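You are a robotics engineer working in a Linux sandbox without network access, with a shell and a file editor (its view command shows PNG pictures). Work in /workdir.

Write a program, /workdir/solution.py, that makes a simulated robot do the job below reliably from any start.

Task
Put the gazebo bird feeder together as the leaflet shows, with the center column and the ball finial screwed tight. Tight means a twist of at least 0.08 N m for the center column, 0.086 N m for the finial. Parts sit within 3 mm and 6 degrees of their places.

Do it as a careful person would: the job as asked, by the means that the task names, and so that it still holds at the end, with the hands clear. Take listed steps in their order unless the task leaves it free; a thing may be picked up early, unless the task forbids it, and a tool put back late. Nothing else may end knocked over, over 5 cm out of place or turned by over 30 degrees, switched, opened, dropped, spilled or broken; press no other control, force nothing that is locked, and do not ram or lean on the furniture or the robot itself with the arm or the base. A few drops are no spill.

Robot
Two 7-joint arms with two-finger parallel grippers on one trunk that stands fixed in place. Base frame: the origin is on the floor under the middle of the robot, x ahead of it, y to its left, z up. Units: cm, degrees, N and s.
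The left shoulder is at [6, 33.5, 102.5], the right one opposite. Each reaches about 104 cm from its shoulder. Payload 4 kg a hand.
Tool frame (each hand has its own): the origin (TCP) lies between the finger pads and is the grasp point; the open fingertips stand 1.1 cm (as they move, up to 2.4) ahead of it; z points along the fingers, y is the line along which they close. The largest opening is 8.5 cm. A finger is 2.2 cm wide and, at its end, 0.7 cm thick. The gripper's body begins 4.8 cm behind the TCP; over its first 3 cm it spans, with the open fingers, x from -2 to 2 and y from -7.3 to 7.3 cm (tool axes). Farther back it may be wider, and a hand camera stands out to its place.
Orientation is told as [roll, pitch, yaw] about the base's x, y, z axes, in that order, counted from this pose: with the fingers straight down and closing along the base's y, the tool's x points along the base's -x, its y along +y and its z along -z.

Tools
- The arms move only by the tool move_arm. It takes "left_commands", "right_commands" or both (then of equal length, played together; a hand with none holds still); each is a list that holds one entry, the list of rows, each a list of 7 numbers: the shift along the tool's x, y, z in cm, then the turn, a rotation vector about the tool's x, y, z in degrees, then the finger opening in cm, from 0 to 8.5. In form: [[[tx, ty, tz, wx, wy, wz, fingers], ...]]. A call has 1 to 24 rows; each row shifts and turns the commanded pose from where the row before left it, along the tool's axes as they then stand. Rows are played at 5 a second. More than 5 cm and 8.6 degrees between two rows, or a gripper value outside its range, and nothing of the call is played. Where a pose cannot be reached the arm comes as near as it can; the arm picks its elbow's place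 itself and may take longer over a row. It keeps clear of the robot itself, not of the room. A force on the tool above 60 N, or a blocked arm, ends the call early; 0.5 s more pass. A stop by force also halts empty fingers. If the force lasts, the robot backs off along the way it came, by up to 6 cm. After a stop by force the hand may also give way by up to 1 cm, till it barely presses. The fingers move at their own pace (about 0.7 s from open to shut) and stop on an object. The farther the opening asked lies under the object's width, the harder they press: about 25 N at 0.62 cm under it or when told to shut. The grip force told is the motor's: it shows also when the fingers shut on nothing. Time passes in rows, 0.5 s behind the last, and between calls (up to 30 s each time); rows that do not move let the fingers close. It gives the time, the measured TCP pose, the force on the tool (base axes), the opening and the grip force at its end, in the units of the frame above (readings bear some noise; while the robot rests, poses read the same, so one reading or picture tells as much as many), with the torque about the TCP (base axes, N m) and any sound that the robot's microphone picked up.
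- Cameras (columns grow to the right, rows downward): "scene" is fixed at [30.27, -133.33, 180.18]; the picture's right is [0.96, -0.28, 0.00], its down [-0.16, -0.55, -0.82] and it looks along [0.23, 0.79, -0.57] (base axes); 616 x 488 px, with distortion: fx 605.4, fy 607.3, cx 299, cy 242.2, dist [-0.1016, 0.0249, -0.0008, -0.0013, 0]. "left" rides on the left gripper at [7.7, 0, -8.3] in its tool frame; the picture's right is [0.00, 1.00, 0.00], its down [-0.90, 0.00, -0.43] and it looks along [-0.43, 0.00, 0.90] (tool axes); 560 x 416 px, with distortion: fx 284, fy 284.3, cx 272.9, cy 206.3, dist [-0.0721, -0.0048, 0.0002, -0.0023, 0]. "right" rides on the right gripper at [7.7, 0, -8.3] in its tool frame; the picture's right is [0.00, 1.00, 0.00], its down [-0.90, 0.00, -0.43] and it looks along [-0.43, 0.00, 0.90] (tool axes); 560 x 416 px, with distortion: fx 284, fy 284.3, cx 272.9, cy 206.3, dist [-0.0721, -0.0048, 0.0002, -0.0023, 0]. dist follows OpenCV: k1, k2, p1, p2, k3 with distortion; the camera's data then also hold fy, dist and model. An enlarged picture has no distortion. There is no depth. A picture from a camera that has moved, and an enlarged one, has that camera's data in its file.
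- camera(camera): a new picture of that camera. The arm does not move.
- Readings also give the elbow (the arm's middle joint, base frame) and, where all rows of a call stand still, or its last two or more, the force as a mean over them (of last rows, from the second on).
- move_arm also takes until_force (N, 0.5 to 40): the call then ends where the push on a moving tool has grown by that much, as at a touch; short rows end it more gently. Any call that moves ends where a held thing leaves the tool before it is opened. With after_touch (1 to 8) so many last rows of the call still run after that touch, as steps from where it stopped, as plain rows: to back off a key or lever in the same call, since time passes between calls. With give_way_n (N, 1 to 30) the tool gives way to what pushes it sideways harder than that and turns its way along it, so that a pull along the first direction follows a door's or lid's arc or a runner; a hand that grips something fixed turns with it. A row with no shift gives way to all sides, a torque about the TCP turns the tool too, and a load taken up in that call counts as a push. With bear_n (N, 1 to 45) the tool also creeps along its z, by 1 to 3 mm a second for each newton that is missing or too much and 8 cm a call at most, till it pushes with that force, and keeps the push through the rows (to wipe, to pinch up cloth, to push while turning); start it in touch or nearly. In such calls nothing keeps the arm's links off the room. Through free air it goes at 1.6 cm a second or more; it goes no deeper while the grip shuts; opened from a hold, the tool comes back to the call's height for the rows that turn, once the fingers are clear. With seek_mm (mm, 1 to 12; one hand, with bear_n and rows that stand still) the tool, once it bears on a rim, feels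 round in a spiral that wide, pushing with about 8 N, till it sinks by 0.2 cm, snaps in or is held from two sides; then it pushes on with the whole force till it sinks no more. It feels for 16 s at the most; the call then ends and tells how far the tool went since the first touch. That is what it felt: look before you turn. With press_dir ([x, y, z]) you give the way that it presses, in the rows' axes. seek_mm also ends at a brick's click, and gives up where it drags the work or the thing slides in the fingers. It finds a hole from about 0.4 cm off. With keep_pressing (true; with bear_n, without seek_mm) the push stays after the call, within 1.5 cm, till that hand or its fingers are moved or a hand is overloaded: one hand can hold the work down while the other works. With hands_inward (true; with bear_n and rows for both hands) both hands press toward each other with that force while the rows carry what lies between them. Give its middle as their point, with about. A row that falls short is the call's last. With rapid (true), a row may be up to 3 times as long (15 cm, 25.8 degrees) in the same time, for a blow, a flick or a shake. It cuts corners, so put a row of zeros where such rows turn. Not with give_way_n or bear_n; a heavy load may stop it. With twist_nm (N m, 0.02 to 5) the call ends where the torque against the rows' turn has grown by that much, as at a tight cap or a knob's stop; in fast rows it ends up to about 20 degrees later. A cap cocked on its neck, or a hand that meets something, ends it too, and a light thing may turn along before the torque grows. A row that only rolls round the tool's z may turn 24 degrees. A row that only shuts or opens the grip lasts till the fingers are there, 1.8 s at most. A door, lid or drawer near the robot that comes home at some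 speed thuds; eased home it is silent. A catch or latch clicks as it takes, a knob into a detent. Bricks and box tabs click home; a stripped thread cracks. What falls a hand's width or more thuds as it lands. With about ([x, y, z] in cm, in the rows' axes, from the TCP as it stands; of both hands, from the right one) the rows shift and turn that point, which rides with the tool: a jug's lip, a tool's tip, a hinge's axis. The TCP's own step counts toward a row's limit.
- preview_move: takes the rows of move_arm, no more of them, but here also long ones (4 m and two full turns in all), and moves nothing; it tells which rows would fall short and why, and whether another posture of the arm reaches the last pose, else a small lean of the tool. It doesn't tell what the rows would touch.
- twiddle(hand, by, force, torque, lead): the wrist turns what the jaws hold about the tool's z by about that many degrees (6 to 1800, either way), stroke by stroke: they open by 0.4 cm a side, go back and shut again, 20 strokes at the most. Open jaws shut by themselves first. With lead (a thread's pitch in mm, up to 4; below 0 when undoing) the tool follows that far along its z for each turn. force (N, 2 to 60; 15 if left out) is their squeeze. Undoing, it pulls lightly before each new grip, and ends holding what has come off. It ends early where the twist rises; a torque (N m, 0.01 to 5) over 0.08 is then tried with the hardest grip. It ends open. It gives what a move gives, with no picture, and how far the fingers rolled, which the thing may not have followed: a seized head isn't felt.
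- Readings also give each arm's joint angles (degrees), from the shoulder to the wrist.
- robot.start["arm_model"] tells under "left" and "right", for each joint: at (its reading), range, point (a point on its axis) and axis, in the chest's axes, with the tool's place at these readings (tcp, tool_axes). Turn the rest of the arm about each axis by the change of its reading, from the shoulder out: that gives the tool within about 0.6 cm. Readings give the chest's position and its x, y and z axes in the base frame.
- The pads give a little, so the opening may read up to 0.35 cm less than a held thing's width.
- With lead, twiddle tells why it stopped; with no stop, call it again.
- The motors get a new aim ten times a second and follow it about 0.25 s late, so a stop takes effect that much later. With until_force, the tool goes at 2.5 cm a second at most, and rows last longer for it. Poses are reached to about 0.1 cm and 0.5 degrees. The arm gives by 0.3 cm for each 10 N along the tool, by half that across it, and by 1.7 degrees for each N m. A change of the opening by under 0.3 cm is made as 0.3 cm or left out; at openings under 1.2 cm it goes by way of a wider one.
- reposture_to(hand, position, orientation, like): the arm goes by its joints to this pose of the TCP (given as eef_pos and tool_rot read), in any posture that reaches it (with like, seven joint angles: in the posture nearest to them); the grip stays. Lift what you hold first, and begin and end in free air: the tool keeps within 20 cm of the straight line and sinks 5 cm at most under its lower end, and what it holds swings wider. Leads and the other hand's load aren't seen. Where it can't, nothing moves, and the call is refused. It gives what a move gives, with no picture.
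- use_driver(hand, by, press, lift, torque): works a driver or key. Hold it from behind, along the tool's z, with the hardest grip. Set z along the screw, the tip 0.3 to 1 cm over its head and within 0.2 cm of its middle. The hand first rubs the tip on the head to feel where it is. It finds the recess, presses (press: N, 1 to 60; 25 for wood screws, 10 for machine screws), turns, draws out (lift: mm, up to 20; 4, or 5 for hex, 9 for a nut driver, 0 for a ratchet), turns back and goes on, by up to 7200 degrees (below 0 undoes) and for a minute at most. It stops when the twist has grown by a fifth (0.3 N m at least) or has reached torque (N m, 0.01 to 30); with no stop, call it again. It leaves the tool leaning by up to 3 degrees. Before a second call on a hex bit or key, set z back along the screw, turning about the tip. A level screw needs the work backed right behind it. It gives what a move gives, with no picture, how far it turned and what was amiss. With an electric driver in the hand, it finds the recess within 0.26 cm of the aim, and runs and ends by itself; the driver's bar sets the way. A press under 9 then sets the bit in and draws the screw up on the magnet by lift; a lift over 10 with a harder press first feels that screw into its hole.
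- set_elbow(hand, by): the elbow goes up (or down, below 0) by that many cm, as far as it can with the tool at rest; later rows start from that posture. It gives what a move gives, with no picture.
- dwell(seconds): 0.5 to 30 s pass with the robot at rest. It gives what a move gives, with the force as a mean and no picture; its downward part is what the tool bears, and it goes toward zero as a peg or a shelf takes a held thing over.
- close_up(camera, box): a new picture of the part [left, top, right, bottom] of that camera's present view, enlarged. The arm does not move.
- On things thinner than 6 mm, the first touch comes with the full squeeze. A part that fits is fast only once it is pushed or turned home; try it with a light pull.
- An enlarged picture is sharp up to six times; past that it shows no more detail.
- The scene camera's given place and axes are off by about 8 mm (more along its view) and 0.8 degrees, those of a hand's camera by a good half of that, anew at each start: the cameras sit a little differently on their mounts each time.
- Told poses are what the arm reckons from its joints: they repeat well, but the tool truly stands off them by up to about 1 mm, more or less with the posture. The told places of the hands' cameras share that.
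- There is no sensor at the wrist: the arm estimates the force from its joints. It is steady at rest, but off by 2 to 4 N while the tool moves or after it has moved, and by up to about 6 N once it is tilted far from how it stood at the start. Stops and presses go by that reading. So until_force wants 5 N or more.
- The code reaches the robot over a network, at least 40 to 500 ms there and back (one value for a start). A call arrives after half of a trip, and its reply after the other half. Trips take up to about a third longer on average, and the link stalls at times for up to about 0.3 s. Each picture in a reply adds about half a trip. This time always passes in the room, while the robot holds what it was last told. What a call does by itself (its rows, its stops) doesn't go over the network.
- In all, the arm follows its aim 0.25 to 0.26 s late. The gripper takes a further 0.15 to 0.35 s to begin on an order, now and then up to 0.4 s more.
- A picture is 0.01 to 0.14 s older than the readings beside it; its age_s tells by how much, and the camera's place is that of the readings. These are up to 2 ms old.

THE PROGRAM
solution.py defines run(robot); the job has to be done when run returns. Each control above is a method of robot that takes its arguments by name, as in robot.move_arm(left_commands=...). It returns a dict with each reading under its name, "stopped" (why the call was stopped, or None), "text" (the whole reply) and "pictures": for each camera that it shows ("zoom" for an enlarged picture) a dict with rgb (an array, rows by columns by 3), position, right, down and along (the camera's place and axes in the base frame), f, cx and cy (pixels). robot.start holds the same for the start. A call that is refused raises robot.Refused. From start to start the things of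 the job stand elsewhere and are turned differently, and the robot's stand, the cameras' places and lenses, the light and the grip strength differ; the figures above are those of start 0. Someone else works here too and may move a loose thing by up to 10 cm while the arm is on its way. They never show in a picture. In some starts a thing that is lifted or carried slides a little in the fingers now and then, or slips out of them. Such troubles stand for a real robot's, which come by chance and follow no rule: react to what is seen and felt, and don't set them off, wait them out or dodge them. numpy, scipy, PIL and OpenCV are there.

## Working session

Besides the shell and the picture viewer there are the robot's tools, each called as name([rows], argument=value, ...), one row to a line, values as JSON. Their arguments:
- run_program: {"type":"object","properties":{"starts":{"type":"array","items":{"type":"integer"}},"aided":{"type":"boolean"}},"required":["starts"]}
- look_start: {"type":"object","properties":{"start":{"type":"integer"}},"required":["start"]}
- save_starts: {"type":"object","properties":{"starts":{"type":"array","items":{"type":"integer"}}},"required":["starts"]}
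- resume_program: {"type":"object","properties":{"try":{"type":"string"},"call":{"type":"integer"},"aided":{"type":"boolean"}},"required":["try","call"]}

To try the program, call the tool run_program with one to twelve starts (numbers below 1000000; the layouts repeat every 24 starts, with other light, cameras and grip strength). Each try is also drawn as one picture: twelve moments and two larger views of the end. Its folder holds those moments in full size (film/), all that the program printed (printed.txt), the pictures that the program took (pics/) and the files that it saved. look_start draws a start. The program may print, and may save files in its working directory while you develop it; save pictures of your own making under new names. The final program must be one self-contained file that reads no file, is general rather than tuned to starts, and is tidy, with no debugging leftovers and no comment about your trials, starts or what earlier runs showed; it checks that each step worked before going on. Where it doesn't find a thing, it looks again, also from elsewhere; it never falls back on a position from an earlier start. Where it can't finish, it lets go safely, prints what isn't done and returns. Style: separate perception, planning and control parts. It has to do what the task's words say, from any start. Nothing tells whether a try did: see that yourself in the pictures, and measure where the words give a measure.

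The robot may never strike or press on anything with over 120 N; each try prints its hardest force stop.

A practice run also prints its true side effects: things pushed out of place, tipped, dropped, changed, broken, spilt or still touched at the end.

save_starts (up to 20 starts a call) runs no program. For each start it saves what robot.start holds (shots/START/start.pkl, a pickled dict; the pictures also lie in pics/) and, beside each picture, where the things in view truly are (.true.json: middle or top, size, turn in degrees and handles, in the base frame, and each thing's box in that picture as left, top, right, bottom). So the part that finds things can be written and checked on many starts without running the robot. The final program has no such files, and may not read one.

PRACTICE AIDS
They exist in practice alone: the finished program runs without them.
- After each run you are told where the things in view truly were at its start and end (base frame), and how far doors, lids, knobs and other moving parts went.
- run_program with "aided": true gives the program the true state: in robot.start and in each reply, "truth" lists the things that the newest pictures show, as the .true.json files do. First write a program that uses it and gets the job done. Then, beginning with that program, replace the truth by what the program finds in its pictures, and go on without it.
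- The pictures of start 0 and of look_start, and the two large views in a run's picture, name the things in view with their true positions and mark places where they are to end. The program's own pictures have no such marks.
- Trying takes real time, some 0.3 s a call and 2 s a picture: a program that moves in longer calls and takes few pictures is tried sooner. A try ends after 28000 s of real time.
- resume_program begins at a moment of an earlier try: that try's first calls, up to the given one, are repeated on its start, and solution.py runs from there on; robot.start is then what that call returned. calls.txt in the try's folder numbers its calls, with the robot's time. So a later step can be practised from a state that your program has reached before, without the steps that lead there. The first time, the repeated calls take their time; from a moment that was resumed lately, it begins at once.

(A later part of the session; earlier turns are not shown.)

run_program(starts=[12,13,14,15,16,17,18,19])

```text
start 12: the program ran to its end; ended at 1698 s after 895 calls; force stops 0; side effects: none; picture: runs/040_start12/film.png
truly, at the start (base frame, cm): feeder base middle [68.0, 4.2, 75.3], turned -96.0 degrees; gazebo post middle [52.1, 31.6, 80.0], turned -89.0 degrees; gazebo post middle [52.2, 27.2, 80.0], turned -89.0 degrees; gazebo post middle [52.3, 22.8, 80.0], turned -89.0 degrees; shingle roof middle [78.3, 39.2, 78.7], turned 102.0 degrees; gazebo post middle [56.3, 31.7, 80.0], turned -89.0 degrees; gazebo post middle [56.4, 27.3, 80.0], turned -89.0 degrees; gazebo post middle [56.5, 22.9, 80.0], turned -89.0 degrees; eave ring middle [78.4, -36.4, 74.7], turned -101.0 degrees; seed tube middle [85.0, -1.7, 78.8], turned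 100.0 degrees; gazebo railing middle [54.6, -14.8, 77.3], turned -67.0 degrees; gazebo railing middle [57.0, -20.5, 77.3], turned -67.0 degrees; gazebo railing middle [59.5, -26.2, 77.3], turned -67.0 degrees; gazebo railing middle [58.6, -13.0, 77.3], turned -67.0 degrees; gazebo railing middle [61.1, -18.7, 77.3], turned -67.0 degrees; gazebo railing middle [63.5, -24.4, 77.3], turned -67.0 degrees
truly, at the end (base frame, cm): feeder base middle [61.9, 0.7, 75.3], turned 40.0 degrees; gazebo post middle [68.7, -1.9, 80.6], turned 160.0 degrees; gazebo post middle [55.2, 3.3, 80.6], turned 129.0 degrees; gazebo post middle [63.1, -6.4, 80.6], turned 174.0 degrees; shingle roof middle [61.9, 0.7, 90.1], turned -140.0 degrees; gazebo post middle [60.8, 7.8, 80.6], turned 99.0 degrees; gazebo post middle [67.5, 5.3, 80.6], turned 130.0 degrees; gazebo post middle [56.4, -3.8, 80.6], turned 144.0 degrees; eave ring middle [62.0, 0.6, 85.5], turned 159.0 degrees; seed tube middle [61.9, 0.6, 80.0], turned 7.0 degrees; gazebo railing middle [55.8, -0.4, 77.9], turned 100.0 degrees; gazebo railing middle [66.0, -4.1, 77.9], turned -140.0 degrees; gazebo railing middle [64.1, 6.5, 77.9], turned 160.0 degrees; gazebo railing middle [57.9, 5.5, 77.9], turned -140.0 degrees; gazebo railing middle [59.8, -5.2, 77.9], turned 160.0 degrees; gazebo railing middle [68.1, 1.8, 77.9], turned -80.0 degrees
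The bird feeder is put together.

start 13: the program ran to its end; ended at 1612 s after 831 calls; force stops 0; side effects: none; picture: runs/040_start13/film.png
truly, at the start (base frame, cm): feeder base middle [70.3, 3.8, 75.3], turned -173.0 degrees; gazebo post middle [56.0, 30.8, 80.0], turned -86.0 degrees; gazebo post middle [56.2, 26.4, 80.0], turned -86.0 degrees; gazebo post middle [56.5, 22.0, 80.0], turned -86.0 degrees; shingle roof middle [78.1, 28.3, 78.7], turned -84.0 degrees; gazebo post middle [60.2, 31.0, 80.0], turned -86.0 degrees; gazebo post middle [60.4, 26.6, 80.0], turned -86.0 degrees; gazebo post middle [60.7, 22.2, 80.0], turned -86.0 degrees; eave ring middle [96.3, -26.6, 74.7], turned 60.0 degrees; seed tube middle [78.9, -15.5, 78.8], turned 141.0 degrees; gazebo railing middle [52.7, -15.7, 77.3], turned -81.0 degrees; gazebo railing middle [53.6, -21.9, 77.3], turned -81.0 degrees; gazebo railing middle [54.6, -28.0, 77.3], turned -81.0 degrees; gazebo railing middle [57.0, -15.1, 77.3], turned -81.0 degrees; gazebo railing middle [58.0, -21.2, 77.3], turned -81.0 degrees; gazebo railing middle [58.9, -27.3, 77.3], turned -81.0 degrees
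truly, at the end (base frame, cm): feeder base middle [61.6, 1.6, 75.3], turned 94.0 degrees; gazebo post middle [55.1, 4.6, 80.6], turned -116.0 degrees; gazebo post middle [55.6, -2.5, 80.6], turned -86.0 degrees; gazebo post middle [68.0, -1.5, 80.6], turned -88.0 degrees; shingle roof middle [78.1, 28.3, 78.7], turned -84.0 degrees; gazebo post middle [62.1, -5.6, 80.6], turned -128.0 degrees; gazebo post middle [61.1, 8.8, 80.6], turned -86.0 degrees; gazebo post middle [67.5, 5.6, 80.6], turned -71.0 degrees; eave ring middle [96.3, -26.6, 74.7], turned 60.0 degrees; seed tube middle [61.5, 1.5, 80.0], turned 166.0 degrees; gazebo railing middle [58.0, 6.7, 77.9], turned 35.0 degrees; gazebo railing middle [64.2, 7.2, 77.9], turned -25.0 degrees; gazebo railing middle [58.9, -4.1, 77.9], turned -25.0 degrees; gazebo railing middle [65.1, -3.6, 77.9], turned 35.0 degrees; gazebo railing middle [55.3, 1.1, 77.9], turned -86.0 degrees; gazebo railing middle [67.8, 2.0, 77.9], turned -85.0 degrees
Looking again, as the finial slipped out of the fingers.
Looking again, as no hand can bring the eave ring to its seat.
Looking again, as no hand can bring the eave ring to its seat.
Looking again, as no hand can bring the eave ring to its seat.
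Looking again, as no hand can bring the eave ring to its seat.
Looking again, as no hand can bring the eave ring to its seat.
Looking again, as no hand can bring the eave ring to its seat.
Stopped, as no hand can bring the eave ring to its seat. Not done: eave ring, roof, finial.

start 14: the program ran to its end; ended at 1826 s after 875 calls; force stops 0; side effects: none; picture: runs/040_start14/film.png
truly, at the start (base frame, cm): feeder base middle [71.5, 4.0, 75.3], turned -90.0 degrees; gazebo post middle [53.6, 29.4, 80.0], turned -98.0 degrees; gazebo post middle [52.9, 25.0, 80.0], turned -98.0 degrees; gazebo post middle [52.3, 20.6, 80.0], turned -98.0 degrees; shingle roof middle [78.2, 35.7, 78.7], turned -105.0 degrees; gazebo post middle [57.7, 28.7, 80.0], turned -98.0 degrees; gazebo post middle [57.1, 24.4, 80.0], turned -98.0 degrees; gazebo post middle [56.5, 20.0, 80.0], turned -98.0 degrees; eave ring middle [78.4, -20.7, 74.7], turned 133.0 degrees; seed tube middle [86.1, 4.8, 78.8], turned -162.0 degrees; gazebo railing middle [52.9, -12.3, 77.3], turned -83.0 degrees; gazebo railing middle [53.7, -18.4, 77.3], turned -83.0 degrees; gazebo railing middle [54.4, -24.6, 77.3], turned -83.0 degrees; gazebo railing middle [57.3, -11.7, 77.3], turned -83.0 degrees; gazebo railing middle [58.0, -17.9, 77.3], turned -83.0 degrees; gazebo railing middle [58.8, -24.1, 77.3], turned -83.0 degrees
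truly, at the end (base frame, cm): feeder base middle [63.8, 3.2, 75.3], turned 22.0 degrees; gazebo post middle [70.5, 5.9, 80.6], turned 81.0 degrees; gazebo post middle [62.7, -4.0, 80.6], turned 71.0 degrees; gazebo post middle [58.0, 7.6, 80.6], turned 52.0 degrees; shingle roof middle [63.7, 3.3, 90.1], turned 142.0 degrees; gazebo post middle [57.0, 0.5, 80.6], turned 93.0 degrees; gazebo post middle [64.8, 10.4, 80.6], turned 38.0 degrees; gazebo post middle [69.4, -1.3, 80.6], turned 51.0 degrees; eave ring middle [63.7, 3.1, 85.5], turned -38.0 degrees; seed tube middle [63.7, 3.1, 80.0], turned -18.0 degrees; gazebo railing middle [66.1, -2.6, 77.9], turned -158.0 degrees; gazebo railing middle [67.6, 8.1, 77.9], turned 142.0 degrees; gazebo railing middle [57.5, 4.0, 77.9], turned 82.0 degrees; gazebo railing middle [61.4, 9.0, 77.9], turned -158.0 degrees; gazebo railing middle [70.0, 2.4, 77.9], turned 82.0 degrees; gazebo railing middle [59.9, -1.8, 77.9], turned -38.0 degrees
Looking again, as the finial is not where it was.
The bird feeder is put together.

start 15: the program ran to its end; ended at 1555 s after 856 calls; force stops 0; side effects: none; picture: runs/040_start15/film.png
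truly, at the start (base frame, cm): feeder base middle [73.8, 4.7, 75.3], turned 174.0 degrees; gazebo post middle [54.3, 30.4, 80.0], turned -87.0 degrees; gazebo post middle [54.6, 26.0, 80.0], turned -87.0 degrees; gazebo post middle [54.8, 21.6, 80.0], turned -87.0 degrees; shingle roof middle [76.3, 31.9, 78.7], turned 21.0 degrees; gazebo post middle [58.5, 30.6, 80.0], turned -87.0 degrees; gazebo post middle [58.8, 26.2, 80.0], turned -87.0 degrees; gazebo post middle [59.0, 21.9, 80.0], turned -87.0 degrees; eave ring middle [62.3, -37.4, 74.7], turned 9.0 degrees; seed tube middle [80.2, -11.4, 78.8], turned 21.0 degrees; gazebo railing middle [54.5, -9.6, 77.3], turned -99.0 degrees; gazebo railing middle [53.4, -15.8, 77.3], turned -99.0 degrees; gazebo railing middle [52.4, -21.9, 77.3], turned -99.0 degrees; gazebo railing middle [58.8, -10.4, 77.3], turned -99.0 degrees; gazebo railing middle [57.8, -16.5, 77.3], turned -99.0 degrees; gazebo railing middle [56.8, -22.6, 77.3], turned -99.0 degrees
truly, at the end (base frame, cm): feeder base middle [61.8, 3.3, 75.3], turned -54.0 degrees; gazebo post middle [64.8, 9.9, 80.6], turned 156.0 degrees; gazebo post middle [57.6, 9.2, 80.6], turned -175.0 degrees; gazebo post middle [58.9, -3.3, 80.6], turned 170.0 degrees; shingle roof middle [61.8, 3.4, 90.1], turned -114.0 degrees; gazebo post middle [54.6, 2.6, 80.6], turned 140.0 degrees; gazebo post middle [69.0, 4.1, 80.6], turned -174.0 degrees; gazebo post middle [66.0, -2.5, 80.6], turned -160.0 degrees; eave ring middle [61.9, 3.3, 85.5], turned -54.0 degrees; seed tube middle [61.8, 3.4, 80.0], turned -31.0 degrees; gazebo railing middle [66.9, 7.0, 77.9], turned -54.0 degrees; gazebo railing middle [56.8, -0.3, 77.9], turned -54.0 degrees; gazebo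 railing middle [62.5, -2.9, 77.9], turned -174.0 degrees; gazebo railing middle [61.2, 9.6, 77.9], turned -174.0 degrees; gazebo railing middle [56.2, 5.9, 77.9], turned 66.0 degrees; gazebo railing middle [67.6, 0.8, 77.9], turned 66.0 degrees
The bird feeder is put together.

start 16: the program ran to its end; ended at 1590 s after 853 calls; force stops 0; side effects: none; picture: runs/040_start16/film.png
truly, at the start (base frame, cm): feeder base middle [77.1, 9.9, 75.3], turned -11.0 degrees; gazebo post middle [54.7, 33.1, 80.0], turned -90.0 degrees; gazebo post middle [54.7, 28.7, 80.0], turned -90.0 degrees; gazebo post middle [54.6, 24.3, 80.0], turned -90.0 degrees; shingle roof middle [73.4, 37.9, 78.7], turned 97.0 degrees; gazebo post middle [58.9, 33.1, 80.0], turned -90.0 degrees; gazebo post middle [58.9, 28.7, 80.0], turned -90.0 degrees; gazebo post middle [58.8, 24.3, 80.0], turned -90.0 degrees; eave ring middle [75.1, -31.7, 74.7], turned -97.0 degrees; seed tube middle [70.3, -8.6, 78.8], turned 168.0 degrees; gazebo railing middle [52.3, -8.8, 77.3], turned -88.0 degrees; gazebo railing middle [52.5, -15.0, 77.3], turned -88.0 degrees; gazebo railing middle [52.7, -21.2, 77.3], turned -88.0 degrees; gazebo railing middle [56.7, -8.7, 77.3], turned -88.0 degrees; gazebo railing middle [56.9, -14.9, 77.3], turned -88.0 degrees; gazebo railing middle [57.1, -21.1, 77.3], turned -88.0 degrees
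truly, at the end (base frame, cm): feeder base middle [62.7, 5.2, 75.3], turned -165.0 degrees; gazebo post middle [55.7, 3.4, 80.6], turned -121.0 degrees; gazebo post middle [64.6, 12.2, 80.6], turned -106.0 degrees; gazebo post middle [67.8, 0.2, 80.6], turned -135.0 degrees; shingle roof middle [62.6, 5.2, 90.1], turned 75.0 degrees; gazebo post middle [69.6, 7.1, 80.6], turned -166.0 degrees; gazebo post middle [60.8, -1.7, 80.6], turned -151.0 degrees; gazebo post middle [57.6, 10.4, 80.6], turned -135.0 degrees; eave ring middle [62.7, 5.3, 85.5], turned -105.0 degrees; seed tube middle [62.7, 5.2, 80.0], turned 141.0 degrees; gazebo railing middle [61.0, 11.2, 77.9], turned 15.0 degrees; gazebo railing middle [64.3, -0.8, 77.9], turned 15.0 degrees; gazebo railing middle [58.3, 0.8, 77.9], turned 135.0 degrees; gazebo railing middle [68.7, 3.6, 77.9], turned -104.0 degrees; gazebo railing middle [56.6, 6.8, 77.9], turned -105.0 degrees; gazebo railing middle [67.1, 9.6, 77.9], turned 136.0 degrees
The bird feeder is put together.

start 17: the program ran to its end; ended at 1609 s after 881 calls; force stops 0; side effects: none; picture: runs/040_start17/film.png
truly, at the start (base frame, cm): feeder base middle [73.2, 9.3, 75.3], turned 91.0 degrees; gazebo post middle [53.8, 26.1, 80.0], turned -77.0 degrees; gazebo post middle [54.7, 21.8, 80.0], turned -77.0 degrees; gazebo post middle [55.7, 17.5, 80.0], turned -77.0 degrees; shingle roof middle [88.6, 37.2, 78.7], turned -78.0 degrees; gazebo post middle [57.9, 27.0, 80.0], turned -77.0 degrees; gazebo post middle [58.8, 22.7, 80.0], turned -77.0 degrees; gazebo post middle [59.8, 18.4, 80.0], turned -77.0 degrees; eave ring middle [76.7, -25.7, 74.7], turned -80.0 degrees; seed tube middle [66.1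, -8.9, 78.8], turned -38.0 degrees; gazebo railing middle [53.8, -7.3, 77.3], turned -88.0 degrees; gazebo railing middle [54.0, -13.5, 77.3], turned -88.0 degrees; gazebo railing middle [54.2, -19.7, 77.3], turned -88.0 degrees; gazebo railing middle [58.2, -7.1, 77.3], turned -88.0 degrees; gazebo railing middle [58.4, -13.3, 77.3], turned -88.0 degrees; gazebo railing middle [58.6, -19.5, 77.3], turned -88.0 degrees
truly, at the end (base frame, cm): feeder base middle [67.4, 4.1, 75.3], turned 106.0 degrees; gazebo post middle [74.4, 2.3, 80.6], turned 60.0 degrees; gazebo post middle [65.5, 11.1, 80.6], turned 45.0 degrees; gazebo post middle [72.4, 9.2, 80.6], turned 60.0 degrees; shingle roof middle [67.5, 4.1, 90.1], turned 45.0 degrees; gazebo post middle [69.3, -2.8, 80.6], turned 75.0 degrees; gazebo post middle [62.3, -1.0, 80.6], turned 45.0 degrees; gazebo post middle [60.4, 5.9, 80.6], turned 76.0 degrees; eave ring middle [67.3, 4.1, 85.5], turned -15.0 degrees; seed tube middle [67.4, 4.2, 80.0], turned 113.0 degrees; gazebo railing middle [65.9, -1.9, 77.9], turned 166.0 degrees; gazebo railing middle [62.9, 8.5, 77.9], turned 46.0 degrees; gazebo railing middle [73.4, 5.9, 77.9], turned -74.0 degrees; gazebo railing middle [61.4, 2.4, 77.9], turned 106.0 degrees; gazebo railing middle [71.9, -0.2, 77.9], turned 46.0 degrees; gazebo railing middle [68.9, 10.2, 77.9], turned 166.0 degrees
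The bird feeder is put together.

start 18: the program ran to its end; ended at 2174 s after 798 calls; force stops 0; side effects: feeder finial on the floor; picture: runs/040_start18/film.png
truly, at the start (base frame, cm): feeder base middle [74.4, 14.5, 75.3], turned -74.0 degrees; gazebo post middle [54.0, 40.5, 80.0], turned -89.0 degrees; gazebo post middle [54.1, 36.1, 80.0], turned -89.0 degrees; gazebo post middle [54.2, 31.7, 80.0], turned -89.0 degrees; shingle roof middle [74.8, 47.4, 78.7], turned 105.0 degrees; gazebo post middle [58.2, 40.5, 80.0], turned -89.0 degrees; gazebo post middle [58.3, 36.1, 80.0], turned -89.0 degrees; gazebo post middle [58.4, 31.7, 80.0], turned -89.0 degrees; eave ring middle [82.0, -28.8, 74.7], turned 175.0 degrees; seed tube middle [68.8, -4.4, 78.8], turned 167.0 degrees; gazebo railing middle [55.0, -2.3, 77.3], turned -90.0 degrees; gazebo railing middle [55.0, -8.5, 77.3], turned -90.0 degrees; gazebo railing middle [55.0, -14.7, 77.3], turned -90.0 degrees; gazebo railing middle [59.4, -2.3, 77.3], turned -90.0 degrees; gazebo railing middle [59.4, -8.5, 77.3], turned -90.0 degrees; gazebo railing middle [59.4, -14.7, 77.3], turned -90.0 degrees
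truly, at the end (base frame, cm): feeder base middle [74.4, 14.5, 75.3], turned -74.0 degrees; gazebo post middle [54.0, 40.5, 80.0], turned -89.0 degrees; gazebo post middle [54.1, 36.1, 80.0], turned -89.0 degrees; gazebo post middle [54.2, 31.7, 80.0], turned -89.0 degrees; shingle roof middle [74.8, 47.4, 78.7], turned 105.0 degrees; gazebo post middle [58.2, 40.5, 80.0], turned -89.0 degrees; gazebo post middle [58.3, 36.1, 80.0], turned -89.0 degrees; gazebo post middle [58.4, 31.7, 80.0], turned -89.0 degrees; eave ring middle [82.0, -28.8, 74.7], turned 175.0 degrees; seed tube middle [68.8, -4.4, 78.8], turned 167.0 degrees; gazebo railing middle [55.0, -2.3, 77.3], turned -90.0 degrees; gazebo railing middle [55.0, -8.5, 77.3], turned -90.0 degrees; gazebo railing middle [55.0, -14.7, 77.3], turned -90.0 degrees; gazebo railing middle [59.4, -2.3, 77.3], turned -90.0 degrees; gazebo railing middle [59.4, -8.5, 77.3], turned -90.0 degrees; gazebo railing middle [59.4, -14.7, 77.3], turned -90.0 degrees
Looking again, as the finial slipped out of the fingers.
Looking again, as the finial is nowhere to be seen.
Looking again, as the finial is nowhere to be seen.
Looking again, as the finial is nowhere to be seen.
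Looking again, as the finial is nowhere to be seen.
Looking again, as the finial is nowhere to be seen.
Stopped, as the finial is nowhere to be seen. Not done: center column, seed tube, railing, railing, railing, railing, railing, railing, post, post, post, post, post, post, eave ring, roof, finial.

start 19: the program ran to its end; ended at 1891 s after 866 calls; force stops 0; side effects: none; picture: runs/040_start19/film.png
truly, at the start (base frame, cm): feeder base middle [77.2, -2.7, 75.3], turned -166.0 degrees; gazebo post middle [54.9, 22.3, 80.0], turned -95.0 degrees; gazebo post middle [54.5, 17.9, 80.0], turned -95.0 degrees; gazebo post middle [54.1, 13.5, 80.0], turned -95.0 degrees; shingle roof middle [78.0, 36.1, 78.7], turned 24.0 degrees; gazebo post middle [59.0, 21.9, 80.0], turned -95.0 degrees; gazebo post middle [58.7, 17.5, 80.0], turned -95.0 degrees; gazebo post middle [58.3, 13.2, 80.0], turned -95.0 degrees; eave ring middle [75.4, -35.7, 74.7], turned 60.0 degrees; seed tube middle [74.6, -19.3, 78.8], turned 79.0 degrees; gazebo railing middle [53.7, -22.5, 77.3], turned -87.0 degrees; gazebo railing middle [54.1, -28.7, 77.3], turned -87.0 degrees; gazebo railing middle [54.4, -34.9, 77.3], turned -87.0 degrees; gazebo railing middle [58.1, -22.3, 77.3], turned -87.0 degrees; gazebo railing middle [58.5, -28.5, 77.3], turned -87.0 degrees; gazebo railing middle [58.8, -34.7, 77.3], turned -87.0 degrees
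truly, at the end (base frame, cm): feeder base middle [63.9, -5.1, 75.3], turned -78.0 degrees; gazebo post middle [57.1, -2.8, 80.6], turned 87.0 degrees; gazebo post middle [65.5, -12.1, 80.6], turned 87.0 degrees; gazebo post middle [62.4, 2.0, 80.6], turned 102.0 degrees; shingle roof middle [63.9, -5.0, 90.1], turned -138.0 degrees; gazebo post middle [58.6, -9.9, 80.6], turned 117.0 degrees; gazebo post middle [69.3, -0.2, 80.6], turned 57.0 degrees; gazebo post middle [70.8, -7.2, 80.6], turned 72.0 degrees; eave ring middle [63.9, -5.1, 85.5], turned -78.0 degrees; seed tube middle [63.9, -5.0, 80.0], turned -87.0 degrees; gazebo railing middle [59.7, -0.5, 77.9], turned -137.0 degrees; gazebo railing middle [70.1, -3.7, 77.9], turned 102.0 degrees; gazebo railing middle [57.9, -6.4, 77.9], turned 102.0 degrees; gazebo railing middle [68.2, -9.7, 77.9], turned -138.0 degrees; gazebo railing middle [65.8, 0.9, 77.9], turned 162.0 degrees; gazebo railing middle [62.1, -11.0, 77.9], turned -17.0 degrees
The bird feeder is put together.
```

```bash
cd /workdir && ls runs/040_start18 runs/040_start18/pics | head -60; head -c 6000 runs/040_start18/calls.txt
```

```text
runs/040_start18:
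calls.txt
film
film.png
pics
printed.txt
solution.py

runs/040_start18/pics:
000_left.json
000_left.png
000_right.json
000_right.png
000_scene.json
000_scene.png
026_zoom.json
026_zoom.png
029_zoom.json
029_zoom.png
031_zoom.json
031_zoom.png
039_zoom.json
039_zoom.png
042_zoom.json
042_zoom.png
044_zoom.json
044_zoom.png
055_zoom.json
055_zoom.png
074_zoom.json
074_zoom.png
076_zoom.json
076_zoom.png
078_zoom.json
078_zoom.png
086_zoom.json
086_zoom.png
088_zoom.json
088_zoom.png
091_zoom.json
091_zoom.png
100_zoom.json
100_zoom.png
109_zoom.json
109_zoom.png
113_zoom.json
113_zoom.png
125_zoom.json
125_zoom.png
132_zoom.json
132_zoom.png
138_zoom.json
138_zoom.png
146_zoom.json
146_zoom.png
148_zoom.json
148_zoom.png
150_zoom.json
150_zoom.png
159_zoom.json
1 1.6 s move_arm
2 6.3 s move_arm
3 8.9 s reposture_to
4 11.7 s reposture_to
5 14.5 s reposture_to
6 17.2 s reposture_to
7 19.9 s reposture_to
8 22.6 s reposture_to
9 24.2 s move_arm
10 28.7 s move_arm
11 31.6 s reposture_to
12 34.4 s reposture_to
13 37.3 s reposture_to
14 40.1 s reposture_to
15 42.9 s reposture_to
16 45.8 s reposture_to
17 49.0 s move_arm
18 49.2 s close_up
19 52.6 s move_arm
20 52.8 s close_up
21 57.4 s move_arm
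22 57.5 s close_up
23 62.9 s move_arm
24 65.0 s move_arm
25 67.1 s move_arm
26 69.2 s move_arm
27 72.4 s move_arm
28 72.6 s close_up
29 76.8 s move_arm
30 77.0 s close_up
31 81.6 s move_arm
32 81.8 s close_up
33 86.4 s move_arm
34 88.5 s move_arm
35 90.5 s move_arm
36 92.6 s move_arm
37 124.9 s move_arm
38 128.0 s move_arm
39 130.3 s move_arm
40 130.4 s close_up
41 133.2 s move_arm
42 134.7 s move_arm
43 135.8 s move_arm
44 137.7 s move_arm
45 139.7 s move_arm
46 142.2 s move_arm
47 143.3 s move_arm
48 145.6 s move_arm
49 148.5 s move_arm
50 151.6 s move_arm
51 153.9 s move_arm
52 156.2 s move_arm
53 157.7 s move_arm
54 160.9 s move_arm
55 161.1 s close_up
56 164.4 s move_arm
57 164.6 s close_up
58 169.2 s move_arm
59 169.4 s close_up
60 174.8 s move_arm
61 176.9 s move_arm
62 179.0 s move_arm
63 181.1 s move_arm
64 183.6 s move_arm
65 183.8 s close_up
66 187.1 s move_arm
67 187.3 s close_up
68 192.1 s move_arm
69 192.2 s close_up
70 196.8 s move_arm
71 198.9 s move_arm
72 201.0 s move_arm
73 203.1 s move_arm
74 223.4 s move_arm
75 226.3 s move_arm
76 226.4 s close_up
77 229.9 s move_arm
78 232.3 s move_arm
79 234.6 s move_arm
80 237.0 s move_arm
81 238.3 s set_elbow
82 240.6 s move_arm
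83 243.1 s move_arm
84 243.4 s close_up
85 245.4 s set_elbow
86 247.3 s move_arm
87 249.2 s move_arm
88 249.3 s close_up
89 252.0 s move_arm
90 254.3 s move_arm
91 256.8 s move_arm
92 259.3 s move_arm
93 260.9 s set_elbow
94 263.4 s move_arm
95 264.4 s set_elbow
96 267.7 s move_arm
97 270.2 s move_arm
98 270.4 s close_up
99 273.3 s move_arm
100 275.9 s move_arm
101 278.4 s move_arm
102 280.4 s set_elbow
103 282.5 s move_arm
104 282.7 s close_up
105 285.2 s move_arm
106 287.6 s move_arm
107 289.7 s move_arm
108 292.3 s move_arm
109 295.6 s move_arm
110 295.7 s close_up
111 298.0 s move_arm
112 300.1 s move_arm
113 301.1 s set_elbow
114 322.9 s move_arm
115 326.5 s move_arm
116 326.7 s close_up
117 331.1 s move_arm
118 331.3 s close_up
119 333.9 s move_arm
120 334.1 s close_up
121 337.1 s move_arm
122 339.2 s move_arm
123 341.3 s move_arm
124 343.4 s move_arm
125 344.3 s set_elbow
126 348.5 s move_arm
127 352.2 s move_arm
128 352.4 s close_up
129 356.7 s move_arm
130 356.9 s close_up
131 359.5 s move_arm
132 359.7 s close_up
133 362.8 s move_arm
134 364.9 s move_arm
135 367.1 s move_arm
136 369.1 s move_arm
137 370.1 s set_elbow
138 398.9 s set_elbow
139 401.1 s move_arm
140 404.0 s move_arm
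141 404.1 s close_up
142 406.8 s move_arm
143 408.9 s move_arm
144 411.2 s move_arm
145 413.8 s move_arm
146 416.3 s move_arm
147 418.8 s move_arm
148 418.9 s close_up
149 420.9 s move_arm
150 423.1 s move_arm
151 423.2 s close_up
152 426.0 s move_arm
153 429.1 s move_arm
154 431.3 s move_arm
155 433.4 s move_arm
156 435.5 s move_arm
157 436.5 s set_elbow
158 438.7 s move_arm
159 440.2 s set_elbow
160 441.3 s set_elbow
161 443.8 s move_arm
162 447.0 s move_arm
163 447.2 s close_up
164 450.7 s move_arm
165 453.2 s move_arm
166 455.8 s move_arm
167 458.0 s move_arm
168 458.2 s close_up
169 461.2 s move_arm
170 463.7 s move_arm
171 466.2 s move_arm
172 468.1 s move_arm
173 470.0 s move_arm
174 470.2 s close_up
175 472.4 s move_arm
176 474.6 s move_arm
177 475.6 s set_elbow
178 499.5 s move_arm
179 500.5 s set_elbow
180 501.4 s move_arm
181 502.3 s set_elbow
182 505.6 s move_arm
183 505.8 s close_up
184 509.9 s move_arm
185 510.1 s close_up
186 515.0 s move_arm
187 515.2 s close_up
188 519.8 s move_arm
189 521.9 s move_arm
190 524.0 s move_arm
191 526.1 s move_arm
192 527.1 s set_elbow
193 530.3 s move_arm
194 530.5 s close_up
195 534.7 s move_arm
196 534.8 s close_up
197 539.6 s move_arm
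198 539.8 s close_up
199 544.4 s move_arm
200 546.5 s move_arm
201 548.6 s move_arm
202 550.7 s move_arm
203 551.7 s set_elbow
204 571.6 s move_arm
205 573.9 s move_arm
206 574.1 s close_up
207 576.9 s move_arm
208 579.1 s move_arm
209 581.4 s move_arm
210 583.7 s move_arm
211 586.0 s move_arm
212 588.3 s move_arm
213 588.4 s close_up
214 590.6 s move_arm
215 592.6 s move_arm
216 592.8 s close_up
217 595.6 s move_arm
218 597.9 s move_arm
219 600.2 s move_arm
220 602.2 s move_arm
221 604.3 s move_arm
222 605.3 s set_elbow
223 607.4 s move_arm
224 609.0 s set_elbow
225 610.1 s set_elbow
226 612.7 s move_arm
227 615.4 s move_arm
228 615.5 s close_up
229 618.0 s move_arm
230 620.1 s move_arm
231 622.4 s move_arm
232 624.3 s move_arm
233 626.2 s move_arm
234 626.4 s close_up
235 629.0 s move_arm
236 631.3 s move_arm
237 633.6 s move_arm
238 635.9 s move_arm
239 638.1 s move_arm
240 638.3 s close_up
241 640.5 s move_arm
242 642.6 s move_arm
243 643.6 s set_elbow
244 666.8 s move_arm
245 670.6 s move_arm
246 670.8 s close_up
247 675.3 s move_arm
248 675.5 s close_up
249 678.9 s move_arm
250 679.0 s close_up
251 682.8 s move_arm
252 684.9 s move_arm
253 687.0 s move_arm
254 689.0 s move_arm
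255 690.0 s set_elbow
256 694.1 s move_arm
257 697.8 s move_arm
258 698.0 s close_up
259 702.3 s move_arm
260 702.5 s close_up
261 705.9 s move_arm
262 706.0 s close_up
263 709.8 s move_arm
264 711.9 s move_arm
265 714.0 s move_arm
266 716.1 s move_arm
267 717.1 s set_elbow
268 748.2 s move_arm
269 751.0 s move_arm
270 751.2 s close_up
271 754.1 s move_arm
272 756.5 s move_arm
273 759.0 s move_arm
274 761.2 s move_arm
275 763.5 s move_arm
276 765.8 s move_arm
277 766.0 s close_up
278 768.0 s move_arm
279 769.9 s move_arm
280 770.1 s close_up
281 772.3 s move_arm
282 775.4 s move_arm
283 777.7 s move_arm
284 780.1 s move_arm
285 782.4 s move_arm
286 784.7 s move_arm
287 785.7 s set_elbow
288 786.7 s set_elbow
289 789.2 s move_arm
290 7
```

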